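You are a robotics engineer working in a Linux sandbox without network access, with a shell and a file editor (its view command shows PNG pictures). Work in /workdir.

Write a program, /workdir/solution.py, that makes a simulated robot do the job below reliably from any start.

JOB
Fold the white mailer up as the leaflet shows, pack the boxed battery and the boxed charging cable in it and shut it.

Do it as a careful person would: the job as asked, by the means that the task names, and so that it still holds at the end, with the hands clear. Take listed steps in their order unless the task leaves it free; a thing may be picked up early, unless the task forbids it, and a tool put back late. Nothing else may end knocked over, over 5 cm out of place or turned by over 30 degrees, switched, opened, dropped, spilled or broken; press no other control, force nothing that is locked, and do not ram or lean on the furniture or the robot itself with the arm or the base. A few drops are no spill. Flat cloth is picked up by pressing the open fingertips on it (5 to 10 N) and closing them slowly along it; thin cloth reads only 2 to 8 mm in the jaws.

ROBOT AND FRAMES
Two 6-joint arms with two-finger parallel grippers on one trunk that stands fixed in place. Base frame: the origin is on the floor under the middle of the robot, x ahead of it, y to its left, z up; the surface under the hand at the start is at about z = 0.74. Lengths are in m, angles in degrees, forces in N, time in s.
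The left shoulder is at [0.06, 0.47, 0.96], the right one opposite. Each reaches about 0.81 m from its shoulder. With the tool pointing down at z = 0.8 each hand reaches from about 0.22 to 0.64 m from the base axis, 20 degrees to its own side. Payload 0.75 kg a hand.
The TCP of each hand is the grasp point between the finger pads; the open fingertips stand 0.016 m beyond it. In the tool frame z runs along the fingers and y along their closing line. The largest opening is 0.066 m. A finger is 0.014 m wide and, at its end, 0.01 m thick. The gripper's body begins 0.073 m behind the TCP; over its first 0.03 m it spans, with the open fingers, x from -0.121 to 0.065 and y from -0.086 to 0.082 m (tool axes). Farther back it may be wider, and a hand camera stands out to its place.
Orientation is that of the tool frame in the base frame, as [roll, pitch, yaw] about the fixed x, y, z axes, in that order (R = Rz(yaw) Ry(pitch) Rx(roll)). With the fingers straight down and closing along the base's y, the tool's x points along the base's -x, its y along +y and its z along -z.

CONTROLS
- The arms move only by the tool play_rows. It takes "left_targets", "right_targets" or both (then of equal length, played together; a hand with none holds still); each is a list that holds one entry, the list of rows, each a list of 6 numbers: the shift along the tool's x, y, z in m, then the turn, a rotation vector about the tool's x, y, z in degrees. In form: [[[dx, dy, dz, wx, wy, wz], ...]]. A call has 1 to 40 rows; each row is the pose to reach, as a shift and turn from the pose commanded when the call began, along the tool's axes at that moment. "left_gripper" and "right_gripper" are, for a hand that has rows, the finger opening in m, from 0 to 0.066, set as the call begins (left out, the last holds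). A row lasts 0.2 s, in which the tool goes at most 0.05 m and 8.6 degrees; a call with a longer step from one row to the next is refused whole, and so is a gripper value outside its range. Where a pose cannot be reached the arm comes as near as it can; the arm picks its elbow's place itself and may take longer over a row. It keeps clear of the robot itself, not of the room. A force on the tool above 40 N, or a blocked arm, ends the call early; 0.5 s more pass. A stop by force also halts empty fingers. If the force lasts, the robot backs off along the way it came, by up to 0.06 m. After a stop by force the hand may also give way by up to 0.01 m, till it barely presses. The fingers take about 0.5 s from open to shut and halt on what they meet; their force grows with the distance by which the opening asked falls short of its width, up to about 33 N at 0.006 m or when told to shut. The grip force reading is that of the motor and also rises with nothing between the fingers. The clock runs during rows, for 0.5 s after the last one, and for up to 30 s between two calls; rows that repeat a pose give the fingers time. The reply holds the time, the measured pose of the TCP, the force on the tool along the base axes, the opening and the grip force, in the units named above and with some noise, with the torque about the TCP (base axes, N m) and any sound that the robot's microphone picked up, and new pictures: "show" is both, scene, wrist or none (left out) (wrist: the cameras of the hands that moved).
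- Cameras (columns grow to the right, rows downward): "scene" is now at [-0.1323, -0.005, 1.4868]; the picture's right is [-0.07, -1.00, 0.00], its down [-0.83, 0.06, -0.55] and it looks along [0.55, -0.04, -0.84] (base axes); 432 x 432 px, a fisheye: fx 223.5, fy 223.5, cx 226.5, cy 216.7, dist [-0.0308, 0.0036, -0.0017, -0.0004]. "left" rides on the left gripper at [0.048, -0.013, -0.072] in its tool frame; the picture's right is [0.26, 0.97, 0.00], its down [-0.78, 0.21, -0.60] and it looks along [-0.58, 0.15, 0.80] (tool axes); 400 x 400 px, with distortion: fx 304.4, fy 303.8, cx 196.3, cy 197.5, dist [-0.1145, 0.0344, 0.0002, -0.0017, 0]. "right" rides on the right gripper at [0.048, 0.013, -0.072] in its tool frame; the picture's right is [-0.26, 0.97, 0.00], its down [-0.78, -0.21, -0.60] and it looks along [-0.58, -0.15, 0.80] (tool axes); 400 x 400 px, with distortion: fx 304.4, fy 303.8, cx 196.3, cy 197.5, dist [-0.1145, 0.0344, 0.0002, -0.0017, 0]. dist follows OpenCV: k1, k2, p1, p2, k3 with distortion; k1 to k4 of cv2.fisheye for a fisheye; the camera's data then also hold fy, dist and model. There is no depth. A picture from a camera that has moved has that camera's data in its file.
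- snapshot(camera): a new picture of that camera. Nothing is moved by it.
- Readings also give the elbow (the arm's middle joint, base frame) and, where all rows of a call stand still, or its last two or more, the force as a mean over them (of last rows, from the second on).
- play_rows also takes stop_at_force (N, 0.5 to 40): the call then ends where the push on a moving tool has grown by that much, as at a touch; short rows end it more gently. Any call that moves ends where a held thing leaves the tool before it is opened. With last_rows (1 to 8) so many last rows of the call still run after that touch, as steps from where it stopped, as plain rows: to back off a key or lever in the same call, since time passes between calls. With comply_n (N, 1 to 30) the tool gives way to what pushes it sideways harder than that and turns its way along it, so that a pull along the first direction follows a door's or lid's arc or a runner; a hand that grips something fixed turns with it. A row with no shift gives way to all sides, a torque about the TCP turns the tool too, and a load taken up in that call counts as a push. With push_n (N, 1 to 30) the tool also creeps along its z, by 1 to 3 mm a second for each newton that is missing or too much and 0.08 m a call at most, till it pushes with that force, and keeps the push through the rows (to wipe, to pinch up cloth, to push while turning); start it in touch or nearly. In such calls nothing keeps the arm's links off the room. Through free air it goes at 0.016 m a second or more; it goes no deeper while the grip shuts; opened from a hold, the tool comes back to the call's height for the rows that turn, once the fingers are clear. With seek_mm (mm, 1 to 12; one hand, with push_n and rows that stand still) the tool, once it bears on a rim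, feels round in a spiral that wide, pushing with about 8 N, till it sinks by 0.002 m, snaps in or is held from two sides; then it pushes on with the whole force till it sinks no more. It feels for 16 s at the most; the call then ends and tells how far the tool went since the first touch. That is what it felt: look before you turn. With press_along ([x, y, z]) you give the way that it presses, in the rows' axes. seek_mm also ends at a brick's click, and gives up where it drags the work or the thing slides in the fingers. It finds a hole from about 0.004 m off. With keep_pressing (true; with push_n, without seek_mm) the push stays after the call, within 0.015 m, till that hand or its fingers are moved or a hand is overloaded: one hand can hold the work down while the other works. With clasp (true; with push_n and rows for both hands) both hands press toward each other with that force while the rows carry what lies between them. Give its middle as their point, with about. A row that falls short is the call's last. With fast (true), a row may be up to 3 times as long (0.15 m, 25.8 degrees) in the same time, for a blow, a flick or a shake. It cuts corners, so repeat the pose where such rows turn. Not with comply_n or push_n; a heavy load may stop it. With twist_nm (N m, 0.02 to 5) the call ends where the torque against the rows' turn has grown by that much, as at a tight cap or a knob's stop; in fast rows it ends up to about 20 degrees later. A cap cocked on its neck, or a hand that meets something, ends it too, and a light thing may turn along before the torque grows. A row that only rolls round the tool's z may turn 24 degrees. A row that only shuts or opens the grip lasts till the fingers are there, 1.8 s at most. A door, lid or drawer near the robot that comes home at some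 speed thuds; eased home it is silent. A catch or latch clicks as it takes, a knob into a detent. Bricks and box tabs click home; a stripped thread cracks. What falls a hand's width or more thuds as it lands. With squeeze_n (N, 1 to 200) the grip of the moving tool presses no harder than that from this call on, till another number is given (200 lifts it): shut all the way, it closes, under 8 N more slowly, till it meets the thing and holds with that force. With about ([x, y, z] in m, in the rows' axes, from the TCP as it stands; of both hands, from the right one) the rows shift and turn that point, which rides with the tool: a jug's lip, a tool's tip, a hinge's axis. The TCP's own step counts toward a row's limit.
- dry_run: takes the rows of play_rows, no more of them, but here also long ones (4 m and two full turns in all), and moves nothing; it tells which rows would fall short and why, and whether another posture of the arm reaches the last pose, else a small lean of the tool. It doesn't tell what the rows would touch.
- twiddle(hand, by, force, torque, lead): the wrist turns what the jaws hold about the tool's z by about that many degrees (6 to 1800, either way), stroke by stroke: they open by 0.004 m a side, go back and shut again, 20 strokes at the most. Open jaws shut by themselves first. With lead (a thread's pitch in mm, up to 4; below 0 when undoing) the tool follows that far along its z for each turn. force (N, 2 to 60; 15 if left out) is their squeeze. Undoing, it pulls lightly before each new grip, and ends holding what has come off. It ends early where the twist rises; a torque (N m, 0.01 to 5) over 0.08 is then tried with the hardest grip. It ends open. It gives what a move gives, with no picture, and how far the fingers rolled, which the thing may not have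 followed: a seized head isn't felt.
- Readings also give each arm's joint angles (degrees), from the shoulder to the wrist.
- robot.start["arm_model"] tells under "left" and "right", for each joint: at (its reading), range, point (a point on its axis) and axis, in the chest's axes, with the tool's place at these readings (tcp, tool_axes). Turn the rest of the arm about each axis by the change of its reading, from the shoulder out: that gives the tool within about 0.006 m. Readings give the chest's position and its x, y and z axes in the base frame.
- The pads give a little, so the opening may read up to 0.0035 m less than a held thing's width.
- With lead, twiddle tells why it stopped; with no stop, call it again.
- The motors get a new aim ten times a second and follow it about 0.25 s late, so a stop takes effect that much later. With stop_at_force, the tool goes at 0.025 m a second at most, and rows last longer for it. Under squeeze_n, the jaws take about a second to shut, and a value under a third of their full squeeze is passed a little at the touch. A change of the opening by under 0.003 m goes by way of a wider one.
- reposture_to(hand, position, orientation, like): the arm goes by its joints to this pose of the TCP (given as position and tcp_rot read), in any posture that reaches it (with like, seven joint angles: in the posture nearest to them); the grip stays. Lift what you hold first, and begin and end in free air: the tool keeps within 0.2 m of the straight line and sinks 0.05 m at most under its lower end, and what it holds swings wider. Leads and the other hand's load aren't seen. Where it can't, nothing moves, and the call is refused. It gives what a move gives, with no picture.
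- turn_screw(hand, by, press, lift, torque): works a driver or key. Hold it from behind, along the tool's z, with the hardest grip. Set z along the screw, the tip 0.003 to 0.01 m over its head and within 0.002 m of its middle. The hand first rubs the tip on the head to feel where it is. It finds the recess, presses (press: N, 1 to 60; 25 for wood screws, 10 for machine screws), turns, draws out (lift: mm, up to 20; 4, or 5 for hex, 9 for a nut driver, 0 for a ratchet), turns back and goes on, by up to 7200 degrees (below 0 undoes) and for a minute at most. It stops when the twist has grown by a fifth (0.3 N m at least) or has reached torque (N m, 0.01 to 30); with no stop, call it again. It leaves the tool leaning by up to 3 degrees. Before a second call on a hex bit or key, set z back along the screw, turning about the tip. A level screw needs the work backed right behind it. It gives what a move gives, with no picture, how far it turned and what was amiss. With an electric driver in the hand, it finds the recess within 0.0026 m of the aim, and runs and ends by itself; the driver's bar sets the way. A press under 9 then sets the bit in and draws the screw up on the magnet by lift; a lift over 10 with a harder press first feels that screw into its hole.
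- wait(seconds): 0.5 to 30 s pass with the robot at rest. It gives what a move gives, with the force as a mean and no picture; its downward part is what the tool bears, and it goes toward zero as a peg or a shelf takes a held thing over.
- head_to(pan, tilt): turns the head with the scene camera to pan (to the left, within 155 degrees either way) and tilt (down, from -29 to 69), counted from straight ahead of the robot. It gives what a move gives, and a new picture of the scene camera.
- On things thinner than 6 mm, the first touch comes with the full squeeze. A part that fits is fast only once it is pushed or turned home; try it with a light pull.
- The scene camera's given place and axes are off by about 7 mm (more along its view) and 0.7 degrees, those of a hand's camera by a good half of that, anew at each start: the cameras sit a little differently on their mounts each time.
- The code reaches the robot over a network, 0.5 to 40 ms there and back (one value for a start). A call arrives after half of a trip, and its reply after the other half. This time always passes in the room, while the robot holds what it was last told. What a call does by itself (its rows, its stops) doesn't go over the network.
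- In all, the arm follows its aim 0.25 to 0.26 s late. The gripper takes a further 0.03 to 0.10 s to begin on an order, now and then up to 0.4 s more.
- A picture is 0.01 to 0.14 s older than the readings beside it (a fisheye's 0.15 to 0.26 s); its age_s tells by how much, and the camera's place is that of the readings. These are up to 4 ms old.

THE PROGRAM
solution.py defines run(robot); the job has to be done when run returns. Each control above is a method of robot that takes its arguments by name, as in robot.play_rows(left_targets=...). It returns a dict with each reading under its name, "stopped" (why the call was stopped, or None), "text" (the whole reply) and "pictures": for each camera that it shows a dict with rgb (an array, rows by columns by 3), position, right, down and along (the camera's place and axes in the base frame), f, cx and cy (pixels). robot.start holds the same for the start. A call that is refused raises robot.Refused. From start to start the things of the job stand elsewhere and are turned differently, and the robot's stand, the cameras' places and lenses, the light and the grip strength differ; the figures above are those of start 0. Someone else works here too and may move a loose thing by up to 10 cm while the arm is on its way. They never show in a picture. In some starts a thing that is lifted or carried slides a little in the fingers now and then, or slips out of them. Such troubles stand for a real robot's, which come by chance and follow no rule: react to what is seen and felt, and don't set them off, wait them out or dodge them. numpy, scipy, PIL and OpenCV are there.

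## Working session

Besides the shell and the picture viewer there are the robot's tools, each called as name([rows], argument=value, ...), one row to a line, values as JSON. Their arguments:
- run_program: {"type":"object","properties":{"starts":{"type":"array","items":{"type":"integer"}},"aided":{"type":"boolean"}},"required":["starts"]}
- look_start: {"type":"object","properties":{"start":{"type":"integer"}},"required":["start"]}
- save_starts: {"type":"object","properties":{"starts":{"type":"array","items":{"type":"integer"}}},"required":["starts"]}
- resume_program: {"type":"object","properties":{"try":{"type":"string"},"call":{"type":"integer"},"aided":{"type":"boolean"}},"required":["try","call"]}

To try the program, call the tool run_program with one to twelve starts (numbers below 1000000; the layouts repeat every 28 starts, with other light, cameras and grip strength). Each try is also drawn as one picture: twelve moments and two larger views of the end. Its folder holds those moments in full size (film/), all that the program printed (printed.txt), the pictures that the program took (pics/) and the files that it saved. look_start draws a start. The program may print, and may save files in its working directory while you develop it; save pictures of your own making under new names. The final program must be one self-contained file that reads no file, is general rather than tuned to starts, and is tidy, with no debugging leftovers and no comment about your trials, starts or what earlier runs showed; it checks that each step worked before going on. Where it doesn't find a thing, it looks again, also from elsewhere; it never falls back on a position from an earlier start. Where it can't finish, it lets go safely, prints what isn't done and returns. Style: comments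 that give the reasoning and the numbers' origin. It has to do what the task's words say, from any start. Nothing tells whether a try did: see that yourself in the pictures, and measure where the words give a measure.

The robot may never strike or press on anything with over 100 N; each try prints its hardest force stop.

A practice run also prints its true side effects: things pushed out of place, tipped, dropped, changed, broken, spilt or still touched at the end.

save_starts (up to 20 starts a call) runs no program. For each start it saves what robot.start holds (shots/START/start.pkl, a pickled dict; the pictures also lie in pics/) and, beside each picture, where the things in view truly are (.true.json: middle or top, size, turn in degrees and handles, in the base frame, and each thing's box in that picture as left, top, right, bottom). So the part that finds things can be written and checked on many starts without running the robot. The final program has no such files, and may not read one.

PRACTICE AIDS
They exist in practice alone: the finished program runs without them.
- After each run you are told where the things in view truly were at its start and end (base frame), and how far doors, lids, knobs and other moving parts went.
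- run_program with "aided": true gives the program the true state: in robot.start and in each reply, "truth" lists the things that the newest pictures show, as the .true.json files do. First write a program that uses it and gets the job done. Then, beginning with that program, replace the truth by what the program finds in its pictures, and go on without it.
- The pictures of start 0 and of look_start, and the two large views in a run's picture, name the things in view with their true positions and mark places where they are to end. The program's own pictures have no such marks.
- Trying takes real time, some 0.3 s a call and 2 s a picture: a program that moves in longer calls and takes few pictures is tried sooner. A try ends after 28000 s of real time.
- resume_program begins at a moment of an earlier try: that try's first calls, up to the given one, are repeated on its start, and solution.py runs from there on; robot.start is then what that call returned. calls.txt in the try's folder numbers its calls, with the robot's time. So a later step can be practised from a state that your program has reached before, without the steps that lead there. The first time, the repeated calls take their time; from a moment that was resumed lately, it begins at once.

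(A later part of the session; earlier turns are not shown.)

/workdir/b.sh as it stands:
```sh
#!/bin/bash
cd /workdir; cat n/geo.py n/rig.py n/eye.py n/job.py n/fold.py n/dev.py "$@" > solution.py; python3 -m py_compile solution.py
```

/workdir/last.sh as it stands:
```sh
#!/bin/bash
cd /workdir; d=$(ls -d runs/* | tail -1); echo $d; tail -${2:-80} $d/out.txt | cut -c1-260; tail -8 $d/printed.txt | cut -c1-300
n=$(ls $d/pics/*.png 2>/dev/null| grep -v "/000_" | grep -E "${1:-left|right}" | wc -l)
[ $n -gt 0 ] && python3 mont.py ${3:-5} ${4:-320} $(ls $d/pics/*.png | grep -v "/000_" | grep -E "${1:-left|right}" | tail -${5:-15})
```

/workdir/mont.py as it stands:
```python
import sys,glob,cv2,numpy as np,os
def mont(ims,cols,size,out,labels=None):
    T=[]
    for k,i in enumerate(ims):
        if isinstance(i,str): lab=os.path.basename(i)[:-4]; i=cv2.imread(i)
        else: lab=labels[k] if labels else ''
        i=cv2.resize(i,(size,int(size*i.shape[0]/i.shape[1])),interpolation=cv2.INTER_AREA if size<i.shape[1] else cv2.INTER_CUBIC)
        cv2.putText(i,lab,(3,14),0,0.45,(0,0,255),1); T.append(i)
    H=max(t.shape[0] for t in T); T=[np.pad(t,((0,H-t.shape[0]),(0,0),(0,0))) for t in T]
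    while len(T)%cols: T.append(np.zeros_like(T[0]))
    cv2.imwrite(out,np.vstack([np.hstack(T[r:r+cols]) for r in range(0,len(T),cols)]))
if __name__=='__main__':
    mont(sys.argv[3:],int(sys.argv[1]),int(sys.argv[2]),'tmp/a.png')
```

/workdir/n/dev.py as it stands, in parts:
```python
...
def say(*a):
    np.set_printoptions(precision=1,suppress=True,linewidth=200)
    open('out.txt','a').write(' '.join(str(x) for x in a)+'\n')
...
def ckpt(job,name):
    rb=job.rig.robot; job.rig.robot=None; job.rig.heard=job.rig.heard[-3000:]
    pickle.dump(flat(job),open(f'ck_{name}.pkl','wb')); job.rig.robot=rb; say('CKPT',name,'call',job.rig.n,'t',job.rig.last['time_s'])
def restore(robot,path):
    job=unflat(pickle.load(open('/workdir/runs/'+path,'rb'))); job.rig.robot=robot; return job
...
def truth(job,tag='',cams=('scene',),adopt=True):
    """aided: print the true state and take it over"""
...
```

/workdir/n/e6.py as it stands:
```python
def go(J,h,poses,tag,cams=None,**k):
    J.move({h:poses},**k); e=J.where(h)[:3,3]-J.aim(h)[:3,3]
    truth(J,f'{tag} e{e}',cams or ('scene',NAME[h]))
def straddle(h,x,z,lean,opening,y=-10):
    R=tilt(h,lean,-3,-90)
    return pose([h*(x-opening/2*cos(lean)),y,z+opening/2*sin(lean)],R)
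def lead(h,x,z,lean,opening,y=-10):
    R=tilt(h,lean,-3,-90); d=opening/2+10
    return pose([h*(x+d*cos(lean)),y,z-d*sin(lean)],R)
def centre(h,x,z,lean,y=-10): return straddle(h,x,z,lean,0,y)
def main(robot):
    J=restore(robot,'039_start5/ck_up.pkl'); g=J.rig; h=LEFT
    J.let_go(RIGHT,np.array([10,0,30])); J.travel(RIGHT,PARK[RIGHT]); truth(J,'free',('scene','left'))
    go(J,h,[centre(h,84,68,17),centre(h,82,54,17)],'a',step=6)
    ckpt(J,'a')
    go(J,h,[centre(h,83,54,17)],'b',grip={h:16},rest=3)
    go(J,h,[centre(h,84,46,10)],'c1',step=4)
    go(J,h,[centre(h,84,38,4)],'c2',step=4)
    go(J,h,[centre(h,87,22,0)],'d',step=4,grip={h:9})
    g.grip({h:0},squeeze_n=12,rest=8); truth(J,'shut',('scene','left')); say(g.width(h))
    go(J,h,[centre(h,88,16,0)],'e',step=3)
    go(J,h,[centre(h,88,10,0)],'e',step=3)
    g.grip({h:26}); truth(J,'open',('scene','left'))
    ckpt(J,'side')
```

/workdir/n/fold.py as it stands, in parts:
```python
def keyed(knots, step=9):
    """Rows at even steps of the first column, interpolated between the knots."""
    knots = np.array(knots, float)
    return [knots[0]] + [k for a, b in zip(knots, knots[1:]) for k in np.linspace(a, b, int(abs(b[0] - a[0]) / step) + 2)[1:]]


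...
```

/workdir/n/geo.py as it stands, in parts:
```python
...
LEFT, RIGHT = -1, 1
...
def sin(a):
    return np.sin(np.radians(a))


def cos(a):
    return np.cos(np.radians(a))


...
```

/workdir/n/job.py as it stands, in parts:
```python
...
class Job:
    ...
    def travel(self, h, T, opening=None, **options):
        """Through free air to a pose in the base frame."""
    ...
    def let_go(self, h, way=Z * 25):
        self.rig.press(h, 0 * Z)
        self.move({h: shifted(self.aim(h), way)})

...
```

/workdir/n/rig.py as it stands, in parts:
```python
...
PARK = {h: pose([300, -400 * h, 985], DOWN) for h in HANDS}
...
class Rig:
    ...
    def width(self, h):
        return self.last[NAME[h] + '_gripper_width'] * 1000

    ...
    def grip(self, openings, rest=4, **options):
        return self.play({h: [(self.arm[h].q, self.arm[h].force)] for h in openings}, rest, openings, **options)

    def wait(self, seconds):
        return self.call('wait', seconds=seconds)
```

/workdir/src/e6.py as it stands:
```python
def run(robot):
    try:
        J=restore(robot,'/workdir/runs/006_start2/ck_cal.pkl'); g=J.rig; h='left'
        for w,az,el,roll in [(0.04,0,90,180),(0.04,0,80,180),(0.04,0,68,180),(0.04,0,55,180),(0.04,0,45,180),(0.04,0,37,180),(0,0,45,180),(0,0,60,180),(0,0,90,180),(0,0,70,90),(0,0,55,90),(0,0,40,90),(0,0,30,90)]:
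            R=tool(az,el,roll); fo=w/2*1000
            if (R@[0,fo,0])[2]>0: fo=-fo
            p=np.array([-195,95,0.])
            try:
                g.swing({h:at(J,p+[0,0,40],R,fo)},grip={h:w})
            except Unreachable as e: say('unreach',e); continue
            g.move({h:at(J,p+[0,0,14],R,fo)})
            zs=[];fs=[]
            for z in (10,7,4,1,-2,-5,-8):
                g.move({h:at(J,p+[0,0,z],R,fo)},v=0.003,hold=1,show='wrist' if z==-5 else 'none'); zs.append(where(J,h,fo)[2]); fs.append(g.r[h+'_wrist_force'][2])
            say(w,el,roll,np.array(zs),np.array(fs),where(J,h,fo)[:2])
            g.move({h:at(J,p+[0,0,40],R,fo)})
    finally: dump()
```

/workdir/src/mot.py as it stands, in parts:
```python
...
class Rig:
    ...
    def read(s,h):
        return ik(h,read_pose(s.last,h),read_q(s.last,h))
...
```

View /workdir/tmp/a.png

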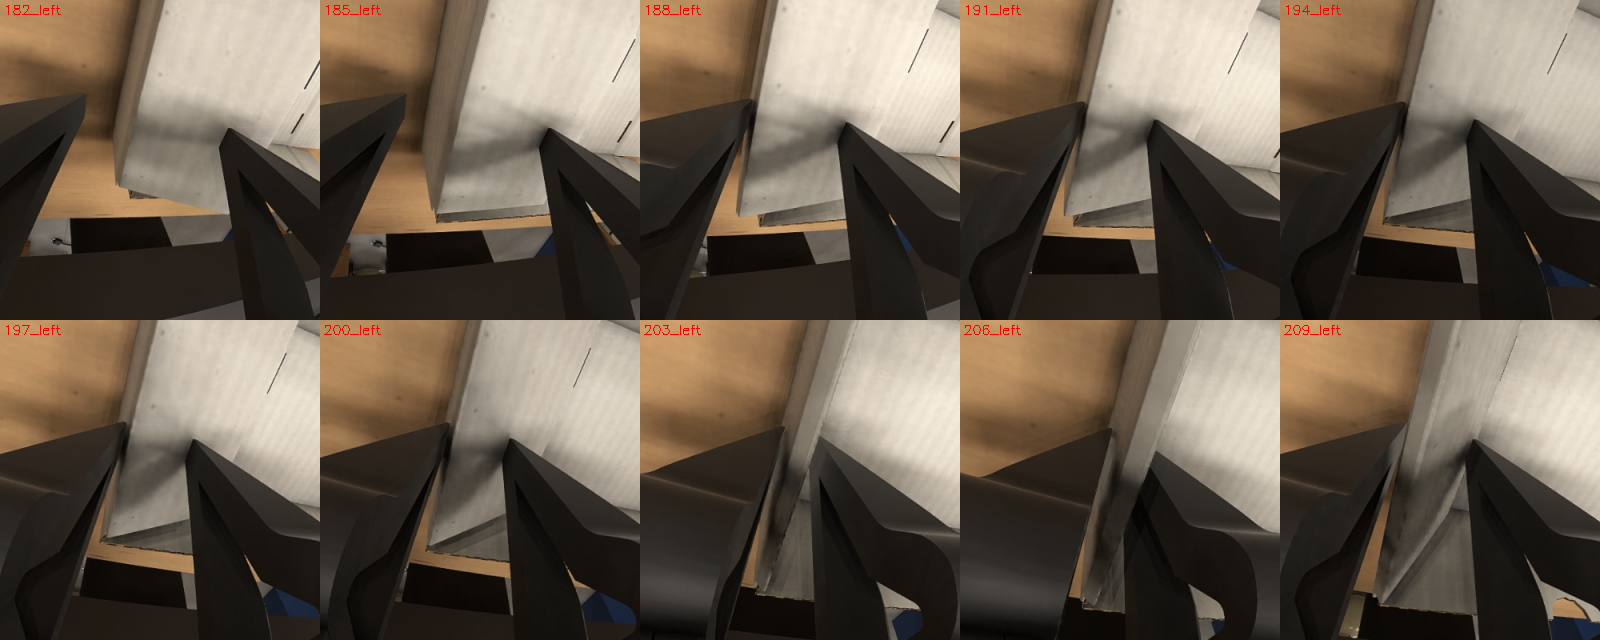

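```bash
cd /workdir; python3 - <<'EOF'
s=open('n/e6.py').read()
s=s[:s.index("def main")]+'''def main(robot):
    J=restore(robot,'039_start5/ck_up.pkl'); g=J.rig; h=LEFT; g.wait(4); w=18
    A=lambda w,*k:[lead(h,90.7+r*cos(a),r*sin(a),l,w) for a,r,l in keyed(k)]
    go(J,h,A(56,(112,88,17),(55,88,13))[1:],'back',step=12)
    go(J,h,[lead(h,145,55,13,w),lead(h,130,36,13,w)],'out',step=12,grip={h:w})
    go(J,h,A(w,(45,52,13),(90,50,15)),'90',step=7)
    ckpt(J,'up2')
    go(J,h,[lead(h,90,60,15,w),lead(h,82,67,15,w)],'d10',step=4)
    go(J,h,[lead(h,72,68,15,w)],'d20',step=4)
    go(J,h,[straddle(h,96,56,15,w),straddle(h,92,51,15,w)],'O51',step=4)
    go(J,h,[straddle(h,91,44,12,w)],'O44',step=4)
    ckpt(J,'o44')
    J.let_go(RIGHT,np.array([10,0,30])); J.travel(RIGHT,PARK[RIGHT]); truth(J,'free',('scene','left'))
    go(J,h,[straddle(h,91,34,5,w)],'O34',step=4)
    go(J,h,[straddle(h,92,22,0,10)],'d',step=4,grip={h:10})
    g.grip({h:0},squeeze_n=12,rest=8); truth(J,'shut',('scene','left')); say(g.width(h))
    go(J,h,[centre(h,88,14,0)],'e',step=3)
    g.grip({h:40}); truth(J,'open',('scene','left'))
    ckpt(J,'side')
'''
open('n/e6.py','w').write(s)
EOF
./b.sh n/e6.py
```

```text
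(no output)
```

resume_program(try="runs/039_start5", call=140, aided=true)

```text
start 5: the program ran to its end; ended at 338 s after 42 calls; force stops 0; side effects: spares box left roll is still touched; spares box left inner is still touched; picture: runs/041_start5/film.png
truly, at the start (base frame, m): white mailer middle [0.304, -0.008, 0.741], turned -81.0 degrees; boxed battery middle [0.323, -0.343, 0.748], turned 127.0 degrees; white mailer inside top [0.308, -0.008, 0.742], turned -81.0 degrees; boxed charging cable middle [0.296, 0.302, 0.749], turned 161.0 degrees; white mailer right outer wall middle [0.321, -0.127, 0.741], turned to -0.0 degrees (shut 90.0, open 0.0); white mailer right wall top middle [0.326, -0.158, 0.741], turned to 0.0 degrees (shut 90.0, open 0.0); white mailer right inner wall middle [0.331, -0.188, 0.741], turned to 0.0 degrees (shut 90.0, open 0.0); white mailer right back ear middle [0.4, -0.107, 0.741], turned to 0.0 degrees (shut 90.0, open 0.0); white mailer right front ear middle [0.24, -0.131, 0.741], turned to -0.0 degrees (shut 90.0, open 0.0); white mailer back wall middle [0.385, 0.004, 0.741], turned to -0.0 degrees (shut 90.0, open 0.0); white mailer front wall middle [0.222, -0.02, 0.741], turned to 0.0 degrees (shut 90.0, open 0.0); white mailer right lid wing middle [0.483, -0.087, 0.741], turned to 0.0 degrees (shut 90.0, open 0.0); white mailer left back ear middle [0.367, 0.114, 0.741], turned to 0.0 degrees (shut 90.0, open 0.0); white mailer left outer wall middle [0.286, 0.111, 0.741], turned to -0.0 degrees (shut 90.0, open 0.0); white mailer left wall top middle [0.281, 0.141, 0.741], turned to 0.0 degrees (shut 90.0, open 0.0); white mailer left inner wall middle [0.277, 0.172, 0.741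], turned to 0.0 degrees (shut 90.0, open 0.0)
truly, at the end (base frame, m): white mailer middle [0.337, 0.082, 0.741], turned -86.0 degrees; boxed battery middle [0.323, -0.343, 0.748], turned 127.0 degrees; white mailer inside top [0.341, 0.082, 0.742], turned -86.0 degrees; boxed charging cable middle [0.296, 0.302, 0.749], turned 161.0 degrees; white mailer left inner wall middle [0.337, 0.086, 0.752], turned to 16.3 degrees (shut 90.0, open 0.0); white mailer left wall top middle [0.335, 0.115, 0.76], turned to 20.4 degrees (shut 90.0, open 0.0); white mailer front wall middle [0.264, 0.077, 0.761], turned to 45.3 degrees (shut 90.0, open 0.0); white mailer left outer wall middle [0.333, 0.145, 0.751], turned to 160.6 degrees (shut 90.0, open 0.0); white mailer back wall middle [0.412, 0.087, 0.76], turned to 40.8 degrees (shut 90.0, open 0.0); white mailer right outer wall middle [0.346, -0.038, 0.741], turned to 0.1 degrees (shut 90.0, open 0.0); white mailer right front ear middle [0.271, -0.035, 0.759], turned to -3.8 degrees (shut 90.0, open 0.0); white mailer right back ear middle [0.42, -0.024, 0.758], turned to -3.2 degrees (shut 90.0, open 0.0); white mailer lid middle [0.474, 0.092, 0.813], turned to 0.2 degrees (shut 90.0, open 0.0); white mailer right lid wing middle [0.482, -0.012, 0.814], turned to 0.2 degrees (shut 90.0, open 0.0); white mailer right inner wall middle [0.35, -0.1, 0.741], turned to -0.6 degrees (shut 90.0, open 0.0); white mailer tuck flap middle [0.533, 0.096, 0.865], turned to -0.0 degrees (shut 90.0, open 0.0)
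truly, parts that move: white mailer right outer wall turns from 90 (shut) to 0 (open) degrees: -0 at the start, -0 to 0.1 on the way, 0.1 at the end; white mailer right wall top turns from 90 (shut) to 0 (open) degrees: 0 at the start, 0 to 0.6 on the way, 0.6 at the end; white mailer right inner wall turns from 90 (shut) to 0 (open) degrees: 0 at the start, -0.6 to 0 on the way, -0.6 at the end; white mailer right back ear turns from 90 (shut) to 0 (open) degrees: 0 at the start, -9.8 to 0 on the way, -3.2 at the end; white mailer right front ear turns from 90 (shut) to 0 (open) degrees: -0 at the start, -8.5 to -0 on the way, -3.8 at the end; white mailer back wall turns from 90 (shut) to 0 (open) degrees: -0 at the start, -0 to 78.5 on the way, 40.8 at the end; white mailer front wall turns from 90 (shut) to 0 (open) degrees: 0 at the start, 0 to 77.9 on the way, 45.3 at the end; white mailer right lid wing turns from 90 (shut) to 0 (open) degrees: 0 at the start, 0 to 0.2 on the way, 0.2 at the end
```

```bash
cd /workdir; ./last.sh "left" 80 5 320 10 | sed 's/Rfe=-8//; s/Rbe=-10//; s/place.*err/err/'
```

```text
runs/041_start5
  T 144 back e[-0.2726741  -0.06363555  1.0922072 ] err [-0.   0.1  0. ] tilt 0 front=78 back=78 Lfe=74 Lbe=75 Lo=44 Lt=2 Li=34 
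  T 147 out e[-1.6  0.7  2.9] err [ 0.   0.3 -0.1] tilt 0 front=78 back=78 Lo=28 Lt=11 Li=110 
  T 150 90 e[-0.6  1.6  2.5] err [-0.1  0.1  0. ] tilt 0 front=72 back=72 Lfe=144 Lbe=143 Lt=10 Li=126 
CKPT up2 call 150 t 313.8
  T 153 d10 e[-0.4 -0.1  0.9] err [0.2 0.1 0. ] tilt 0 front=70 back=69 Lfe=82 Lbe=82 Lt=5 Li=89 
  T 156 d20 e[0.5 0.3 2.7] err [ 0.  -0.1  0. ] tilt 0 front=70 back=69 Lfe=84 Lo=77 Lt=4 Li=86 
  T 159 O51 e[ 7.3  0.1 13.5] err [ 0. -0.  0.] tilt 0 front=70 back=69 Lfe=89 Lo=90 Lt=6 Li=90 
  T 162 O44 e[11.4  0.2 19.8] err [-0.1 -0.  -0. ] tilt 0 front=70 back=69 Lo=94 Lt=9 Li=98 
CKPT o44 call 162 t 320.0
  T 167 free err [-0.5 -0.2  0.2] tilt 0 front=70 back=69 Lo=95 Lt=9 Li=98  
  T 170 O34 e[16.9 -0.1 28.7] err [-0. -0. -0.] tilt 0 front=70 back=70 Lo=98 Lt=13 Li=98  
  T 173 d e[25.3  0.2 38.5] err [-0.3 -0.1 -0. ] tilt 0 front=72 back=72 Lo=106 Lt=15 Li=85  
  T 176 shut err [ 0.1 -0.4 -0. ] tilt 0 front=71 back=71 Lo=111 Lt=15 Li=80  
0.1
  T 179 e e[19.6  3.4 27.7] err [ -2.2 -28.6  -0.3] tilt 0 front=63 back=61 Lo=133 Lt=55 Li=36  Rbe=-7
  T 182 open err [  4.6 -48.4  -0.8] tilt 0 front=45 back=41 Lo=160 Lt=20 Li=16 Rfe=-4 Rbe=-3
CKPT side call 182 t 338.4
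```

```bash
cd /workdir; ls; ls n; wc -l n/*.py; ls runs | tail -5
```

```text
__pycache__
b.sh
design.py
last.sh
lg.py
mont.py
n
pics
runs
shots
solution.py
src
start0
tmp
dev.py
e1.py
e2.py
e3.py
e4.py
e5.py
e6.py
eye.py
fold.py
geo.py
job.py
rig.py
   56 n/dev.py
   11 n/e1.py
   28 n/e2.py
   19 n/e3.py
   19 n/e4.py
   27 n/e5.py
   29 n/e6.py
  180 n/eye.py
   46 n/fold.py
  242 n/geo.py
   78 n/job.py
  156 n/rig.py
  891 total
037_start5
038_start5
039_start5
040_start5
041_start5
```

```bash
cd /workdir; cat n/geo.py n/rig.py
```

```text
import cv2
import numpy as np
from scipy.optimize import least_squares
from scipy.spatial import ConvexHull
from scipy.spatial.transform import Rotation

LEFT, RIGHT = -1, 1
HANDS = (LEFT, RIGHT)
NAME = {LEFT: 'left', RIGHT: 'right'}
TABLE = 740.0
X, Y, Z = np.eye(3)


def sin(a):
    return np.sin(np.radians(a))


def cos(a):
    return np.cos(np.radians(a))


def unit(v):
    return np.asarray(v, float) / np.linalg.norm(v)


def turn(vector):
    """Rotation matrix of a rotation vector in degrees."""
    return cv2.Rodrigues(np.radians(np.asarray(vector, float)))[0]


def turn_of(R):
    return np.degrees(Rotation.from_matrix(R).as_rotvec())


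def pose(p=(0, 0, 0), R=np.eye(3)):
    T = np.eye(4)
    T[:3, :3], T[:3, 3] = R, p
    return T


def inv(T):
    return pose(-T[:3, :3].T @ T[:3, 3], T[:3, :3].T)


def apply(T, P):
    return np.asarray(P, float) @ T[:3, :3].T + T[:3, 3]


def twist(x):
    return pose(x[:3], turn(x[3:]))


def between(A, B, t):
    return pose(A[:3, 3] + (B[:3, 3] - A[:3, 3]) * t, A[:3, :3] @ turn(turn_of(A[:3, :3].T @ B[:3, :3]) * t))


def gap(A, B):
    c = (np.trace(A[:3, :3].T @ B[:3, :3]) - 1) / 2
    return np.linalg.norm(A[:3, 3] - B[:3, 3]), np.degrees(np.arccos(np.clip(c, -1, 1)))


def shifted(T, d):
    return pose(T[:3, 3] + d, T[:3, :3])


def wrap(a, period=360):
    return (a + period / 2) % period - period / 2


# ---------------------------------------------------------------- arms
UPPER_ARM, FOREARM, HAND, TCP = np.array([60., 0, 300]), 300., 216., pose([0, 0, -16])
DOWN = np.diag([-1., 1, -1])


def shoulder(h):
    return np.array([60., -470 * h, 960])


def links(h, q):
    R = turn(Z * h * q[0]) @ turn(Y * q[1])
    elbow = shoulder(h) + R @ UPPER_ARM
    R = R @ turn(Y * q[2])
    wrist = elbow + R[:, 2] * FOREARM
    R = R @ turn(Z * h * q[3]) @ turn(Y * q[4]) @ turn(Z * h * q[5])
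    return elbow, wrist, pose(wrist + R[:, 2] * HAND, R)


def fk(h, q):
    return links(h, q)[2]


def ik(h, T):
    w = T[:3, 3] - T[:3, 2] * HAND - shoulder(h)
    upper, kink = np.linalg.norm(UPPER_ARM), np.arctan2(UPPER_ARM[0], UPPER_ARM[2])
    bend = np.arccos(np.clip((w @ w - upper ** 2 - FOREARM ** 2) / (2 * upper * FOREARM), -1, 1))
    waist = np.degrees(np.arctan2(w[1], w[0]))
    lift = np.degrees(np.arctan2(np.hypot(w[0], w[1]), w[2]) - kink
                      - np.arctan2(FOREARM * np.sin(bend), upper + FOREARM * np.cos(bend)))
    elbow = np.degrees(bend + kink)
    M = (turn(Z * waist) @ turn(Y * (lift + elbow))).T @ T[:3, :3]
    roll, pitch, spin = np.degrees([np.arctan2(M[1, 2], M[0, 2]), np.arccos(np.clip(M[2, 2], -1, 1)),
                                    np.arctan2(M[2, 1], -M[2, 0])])
    return np.array([h * waist, lift, elbow, h * roll, pitch, h * spin])


def joint_room(q):
    """Degrees left to the nearest joint limit, to the stretched elbow and to the straight wrist."""
    return min(68 - q[1], q[2] - 18, 165 - q[2], 165 - abs(q[3]), q[4] - 12, 123 - q[4], 172 - abs(q[5]))


def tilt(h, side, back, spin):
    """Orientation of hand h in the mailer's frame, the left one being the right one's mirror image.
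    Upright, its bulky camera housing points to azimuth spin (0: own side, 90: lid); then the
    hand leans by `side` degrees to its own side and by `back` degrees toward the lid."""
    return turn([-back, h * side, 0]) @ turn(Z * (spin if h == RIGHT else 180 - spin)) @ DOWN


class Solid:
    """A convex part of the gripper."""

    def __init__(self, corners):
        self.corners = np.array(corners, float)
        self.planes = np.unique(ConvexHull(self.corners).equations.round(6), axis=0)

    @classmethod
    def block(cls, xs, ys, depths):
        return cls([(x, y, -d) for x in xs for y in ys for d in depths])

    def distance(self, P):
        return (P @ self.planes[:, :3].T + self.planes[:, 3]).max(1)


def finger_solid(sections):
    return Solid([(s * half, y, -depth) for depth, half, thick in sections for s in (-1, 1) for y in (0, thick)])


FINGERTIP = Solid.block((-7, 7), (0, 10), (0, 20))
FINGER = finger_solid([(20, 12, 10), (64, 28, 29), (86, 28, 38)])
BODY = [Solid.block((-30, 30), (-84, 84), (88, 119)),
        Solid.block((-121, 0), (-23, 23), (97, 152)),
        Solid.block((0, 65), (-27, 27), (77, 110)),
        Solid.block((-33, 33), (-40, 40), (119, 240))]


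def hand_distance(T, opening, P):
    """Distances of the points P from the fingertips, the rest of the fingers and the body of a hand at T."""
    L = apply(inv(T), P)
    F = np.c_[L[:, 0], abs(L[:, 1]) - opening / 2, L[:, 2]]
    return FINGERTIP.distance(F), FINGER.distance(F), np.min([b.distance(L) for b in BODY], 0)


def solid_points(solid):
    c = solid.corners
    pairs = [(a, b) for i, a in enumerate(c) for b in c[:i]]
    return np.unique(np.round([a + (b - a) * t for a, b in pairs for t in (0, .25, .5, .75, 1)]), axis=0)


FINGER_POINTS = np.r_[FINGERTIP.corners, solid_points(FINGER)[::3], FINGER.corners]
BODY_POINTS = np.concatenate([solid_points(b) for b in BODY])


def hand_points(T, opening):
    F = FINGER_POINTS + Y * opening / 2
    return apply(T, np.r_[F, F * [1, -1, 1]]), apply(T, BODY_POINTS)


# ---------------------------------------------------------------- mailer
CARD = 1.8


def mirrored(half):
    return half + [(-x, y) for x, y in half[::-1]]


def make_panels():
    """name: (parent, point on the hinge, direction away from the hinge, outline in the flat blank)"""
    panels = {
        'floor': (None, (0, 0), (0, 1), mirrored([(90.7, -53.6), (90.7, 53.6)])),
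        'front': ('floor', (0, -53.6), (0, -1),
                  mirrored([(4, -101.4), (9.5, -106), (11, -111.6), (88.4, -111.6), (88.4, -53.6)])),
        'back': ('floor', (0, 53.6), (0, 1), mirrored([(88.4, 53.6), (88.4, 111.6)])),
        'lid': ('back', (0, 111.6), (0, 1), mirrored([(82.3, 111.6), (82.3, 215.5)])),
        'tuck': ('lid', (0, 215.5), (0, 1),
                 mirrored([(79.3, 215.5), (79.3, 248.5), (77.8, 256), (73.5, 262.7), (67, 267), (59.3, 268.5)]))}
    ear = [(88.4, 55.6), (137, 58.5), (137, 94.8), (112.5, 108.8), (88.4, 110.3)]
    for s in HANDS:
        for name, parent, x0, outline in (
                ('front ear', 'front', 88.4, [(x, -y) for x, y in ear]),
                ('back ear', 'back', 88.4, ear),
                ('wing', 'lid', 82.3, [(82.3, 113), (100, 119.5), (108, 126), (117, 136.5), (131.3, 158),
                                       (131.3, 195), (82.3, 212.5)]),
                ('outer', 'floor', 90.7, [(90.7, -54.8), (148.8, -54.8), (148.8, 54.8), (90.7, 54.8)]),
                ('top', ('outer', s), 148.8, [(148.8, -51.8), (153.6, -51.8), (153.6, 51.8), (148.8, 51.8)]),
                ('inner', ('top', s), 153.6, [(153.6, -51.8), (210, -48.8), (210, 48.8), (153.6, 51.8)])):
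            panels[name, s] = (parent, (s * x0, 0), (s, 0), [(s * x, y) for x, y in outline])
    return {name: (parent, np.r_[at, CARD / 2], np.r_[away, 0.], np.array([(x, y, CARD / 2) for x, y in outline]))
            for name, (parent, at, away, outline) in panels.items()}


def spread(outline, step):
    """Points along an outline and on a grid inside it."""
    rim = [a + (b - a) * t for a, b in zip(outline, np.roll(outline, -1, 0))
           for t in np.linspace(0, 1, int(np.linalg.norm(b - a) / step * 1.5) + 1, endpoint=False)]
    low, high = outline.min(0), outline.max(0)
    grid = [(x, y, low[2]) for x in np.arange(low[0] + step, high[0], step) for y in np.arange(low[1] + step, high[1], step)
            if cv2.pointPolygonTest(outline[:, :2].astype(np.float32), (x, y), False) > 0]
    return np.array(rim + grid)


PANELS = make_panels()
PANEL_POINTS = {name: spread(panel[3], 11) for name, panel in PANELS.items()}


def frames(folds):
    """Where each panel of the flat blank has gone at these fold angles."""
    out = {}
    for name, (parent, at, away, _) in PANELS.items():
        R = turn(np.cross(away, Z) * folds.get(name, 0))
        out[name] = out[parent] @ pose(at - R @ at, R) if parent else np.eye(4)
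    return out


def mailer_pose(place):
    return pose([place[0], place[1], TABLE], turn(Z * place[2]))


def on_panel(folds, name, x, y):
    """A point of a panel's outside, given in the flat blank, and the panel's inward normal."""
    T = frames(folds)[name]
    return apply(T, [x, y, 0]), T[:3, 2]


def tip_reach(R, direction, opening=0):
    """How far the fingertips stand out from their middle in a direction."""
    d = R.T @ direction
    return 7 * abs(d[0]) + (10 + opening / 2) * abs(d[1])


def pushing(folds, name, x, y, R):
    """Pose in which the shut fingertips touch a panel's outside about this point."""
    p, n = on_panel(folds, name, x, y)
    return pose(p - n * tip_reach(R, n), R)


# ---------------------------------------------------------------- motion
class Failed(Exception):
    """A step did not work out."""


STIFFNESS = np.radians([80, 130, 220, 20, 50, 10]) * 1000
PARK = {h: pose([300, -400 * h, 985], DOWN) for h in HANDS}
WIDEST = 66


def droop(h, q):
    """How far each joint sags under the arm's weight and how far its friction holds it back, in degrees."""
    upper, fore = sin(q[1] + 11.3), sin(q[1] + q[2])
    hand = fore * cos(q[4]) + cos(q[1] + q[2]) * sin(q[4]) * cos(q[3])
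    sag = np.array([0, 1.03 * upper + .8 * fore + .17 * hand, .37 * fore, -.48 * fore * sin(q[4]) * sin(q[3]), 0, 0])
    return sag, np.array([.15, .58, .33, .12, .26, .2]) + [0, .41, .3, .26, 0, 0] * abs(sag)


def jacobian(h, q):
    tip = fk(h, q)[:3, 3]
    return np.array([fk(h, q + 0.01 * e)[:3, 3] - tip for e in np.eye(6)]).T / np.radians(0.01)


class Arm:
    def __init__(self, h):
        self.h = h
        self.zero, self.mount = np.zeros(6), np.zeros(6)
        self.opening = WIDEST

    def adopt(self, command, q):
        self.command, self.q, self.pulled, self.force = command, q, q, np.zeros(3)
        sag, friction = droop(self.h, q)
        self.lag = np.clip((ik(self.h, command) + sag - q) / friction, -1, 1)

    def aim(self):
        return fk(self.h, self.q + self.zero)

    def joints(self, T):
        q = ik(self.h, T) - self.zero
        if joint_room(q) < 0:
            raise Failed(f'the {NAME[self.h]} hand cannot reach a pose {q.round()}')
        return q

    def command_for(self, q, force):
        pulled = q + (jacobian(self.h, q).T @ force / STIFFNESS if force.any() else 0)
        self.lag = np.clip(self.lag + (pulled - self.pulled) / 0.1, -1, 1)
        self.q, self.pulled, self.force = q, pulled, force
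        sag, friction = droop(self.h, q)
        return fk(self.h, pulled - sag + friction * self.lag)


class Rig:
    def __init__(self, robot):
        self.robot, self.last = robot, robot.start
        self.arm = {h: Arm(h) for h in HANDS}
        self.heard = ''

    def call(self, name, **args):
        reply = getattr(self.robot, name)(**args)
        note_call(self, name, reply)
        if 'left_position' in reply:
            self.last = reply
        self.heard += reply['text']
        return reply

    def read_pose(self, h):
        R = Rotation.from_euler('xyz', self.last[NAME[h] + '_tcp_rot'], degrees=True).as_matrix()
        return pose(np.array(self.last[NAME[h] + '_position']) * 1000, R) @ inv(TCP)

    def read_joints(self, h):
        return ik(h, self.read_pose(h))

    def tip(self, h):
        return fk(h, self.read_joints(h) + self.arm[h].zero)

    def width(self, h):
        return self.last[NAME[h] + '_gripper_width'] * 1000

    def reposture(self, h, T):
        tcp = T @ TCP
        self.call('reposture_to', hand=NAME[h], position=(tcp[:3, 3] / 1000).tolist(),
                  orientation=Rotation.from_matrix(tcp[:3, :3]).as_euler('xyz', degrees=True).tolist())
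        self.arm[h].adopt(T, self.read_joints(h))

    def play(self, paths, rest=1, grip=None, **options):
        """paths: for each hand a list of (joints, force), one entry per row."""
        count = max(map(len, paths.values())) + rest
        for first in range(0, count, 40):
            args = dict(options)
            for h, path in paths.items():
                arm = self.arm[h]
                origin, rows = inv(arm.command @ TCP), []
                for i in range(first, min(count, first + 40)):
                    T = arm.command_for(*path[min(i, len(path) - 1)])
                    shift, angle = gap(arm.command @ TCP, T @ TCP)
                    arm.command = between(arm.command, T, 1 / max(1, shift / 46, angle / 8.3))
                    step = origin @ arm.command @ TCP
                    rows.append(np.r_[step[:3, 3] / 1000, turn_of(step[:3, :3])].tolist())
                args[NAME[h] + '_targets'] = [rows]
                if grip and h in grip and first == 0:
                    arm.opening = grip[h]
                    args[NAME[h] + '_gripper'] = grip[h] / 1000
            reply = self.call('play_rows', **args)
            if reply['stopped']:
                for h in HANDS:
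                    self.arm[h].adopt(self.read_pose(h), self.read_joints(h))
                raise Failed(reply['stopped'])
        return reply

    def move(self, targets, step=12, push=None, **options):
        """Straight lines through the poses given for each hand, `step` mm a row."""
        targets = {h: [T] if np.ndim(T) == 2 else T for h, T in targets.items()}
        at = {h: self.arm[h].aim() for h in targets}
        force = {h: np.array((push or {}).get(h, self.arm[h].force), float) for h in targets}
        paths = {h: [] for h in targets}
        for k in range(max(map(len, targets.values()))):
            to = {h: poses[min(k, len(poses) - 1)] for h, poses in targets.items()}
            shift, angle = np.max([gap(at[h], to[h]) for h in targets], 0)
            rows = int(np.ceil(max(shift / step, angle / 5.5, 0.5) - 0.01))
            for h in targets:
                paths[h] += [(self.arm[h].joints(between(at[h], to[h], (i + 1) / rows)), force[h]) for i in range(rows)]
            at = to
        return self.play(paths, **options)

    def swing(self, routes, **options):
        """Through the joint positions given for each hand, evenly in the joints."""
        paths = {}
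        for h, route in routes.items():
            paths[h] = []
            for a, b in zip([self.arm[h].q] + route, route):
                poses = [fk(h, q) for q in np.linspace(a, b, 11)]
                shift, angle = 10 * np.max([gap(A, B) for A, B in zip(poses, poses[1:])], 0)
                rows = int(max(shift / 35, angle / 7)) + 1
                paths[h] += [(a + (b - a) * min(1, (i + 1) / (rows + 0.3)), np.zeros(3)) for i in range(rows + 1)]
        reply = self.play(paths, **options)
        for h in routes:
            arm = self.arm[h]
            shift, angle = gap(self.tip(h), arm.aim())
            if shift > 4 or angle > 2:
                say('RESYNC', h, shift, angle)
                q = arm.q
                self.reposture(h, arm.command)
                reply = self.play({h: [(q, np.zeros(3))]}, **options)
        return reply

    def press(self, h, force):
        arm = self.arm[h]
        return self.play({h: [(arm.q, f) for f in np.linspace(arm.force, force, 5)[1:]]}, rest=0)

    def grip(self, openings, rest=4, **options):
        return self.play({h: [(self.arm[h].q, self.arm[h].force)] for h in openings}, rest, openings, **options)

    def wait(self, seconds):
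        return self.call('wait', seconds=seconds)
```

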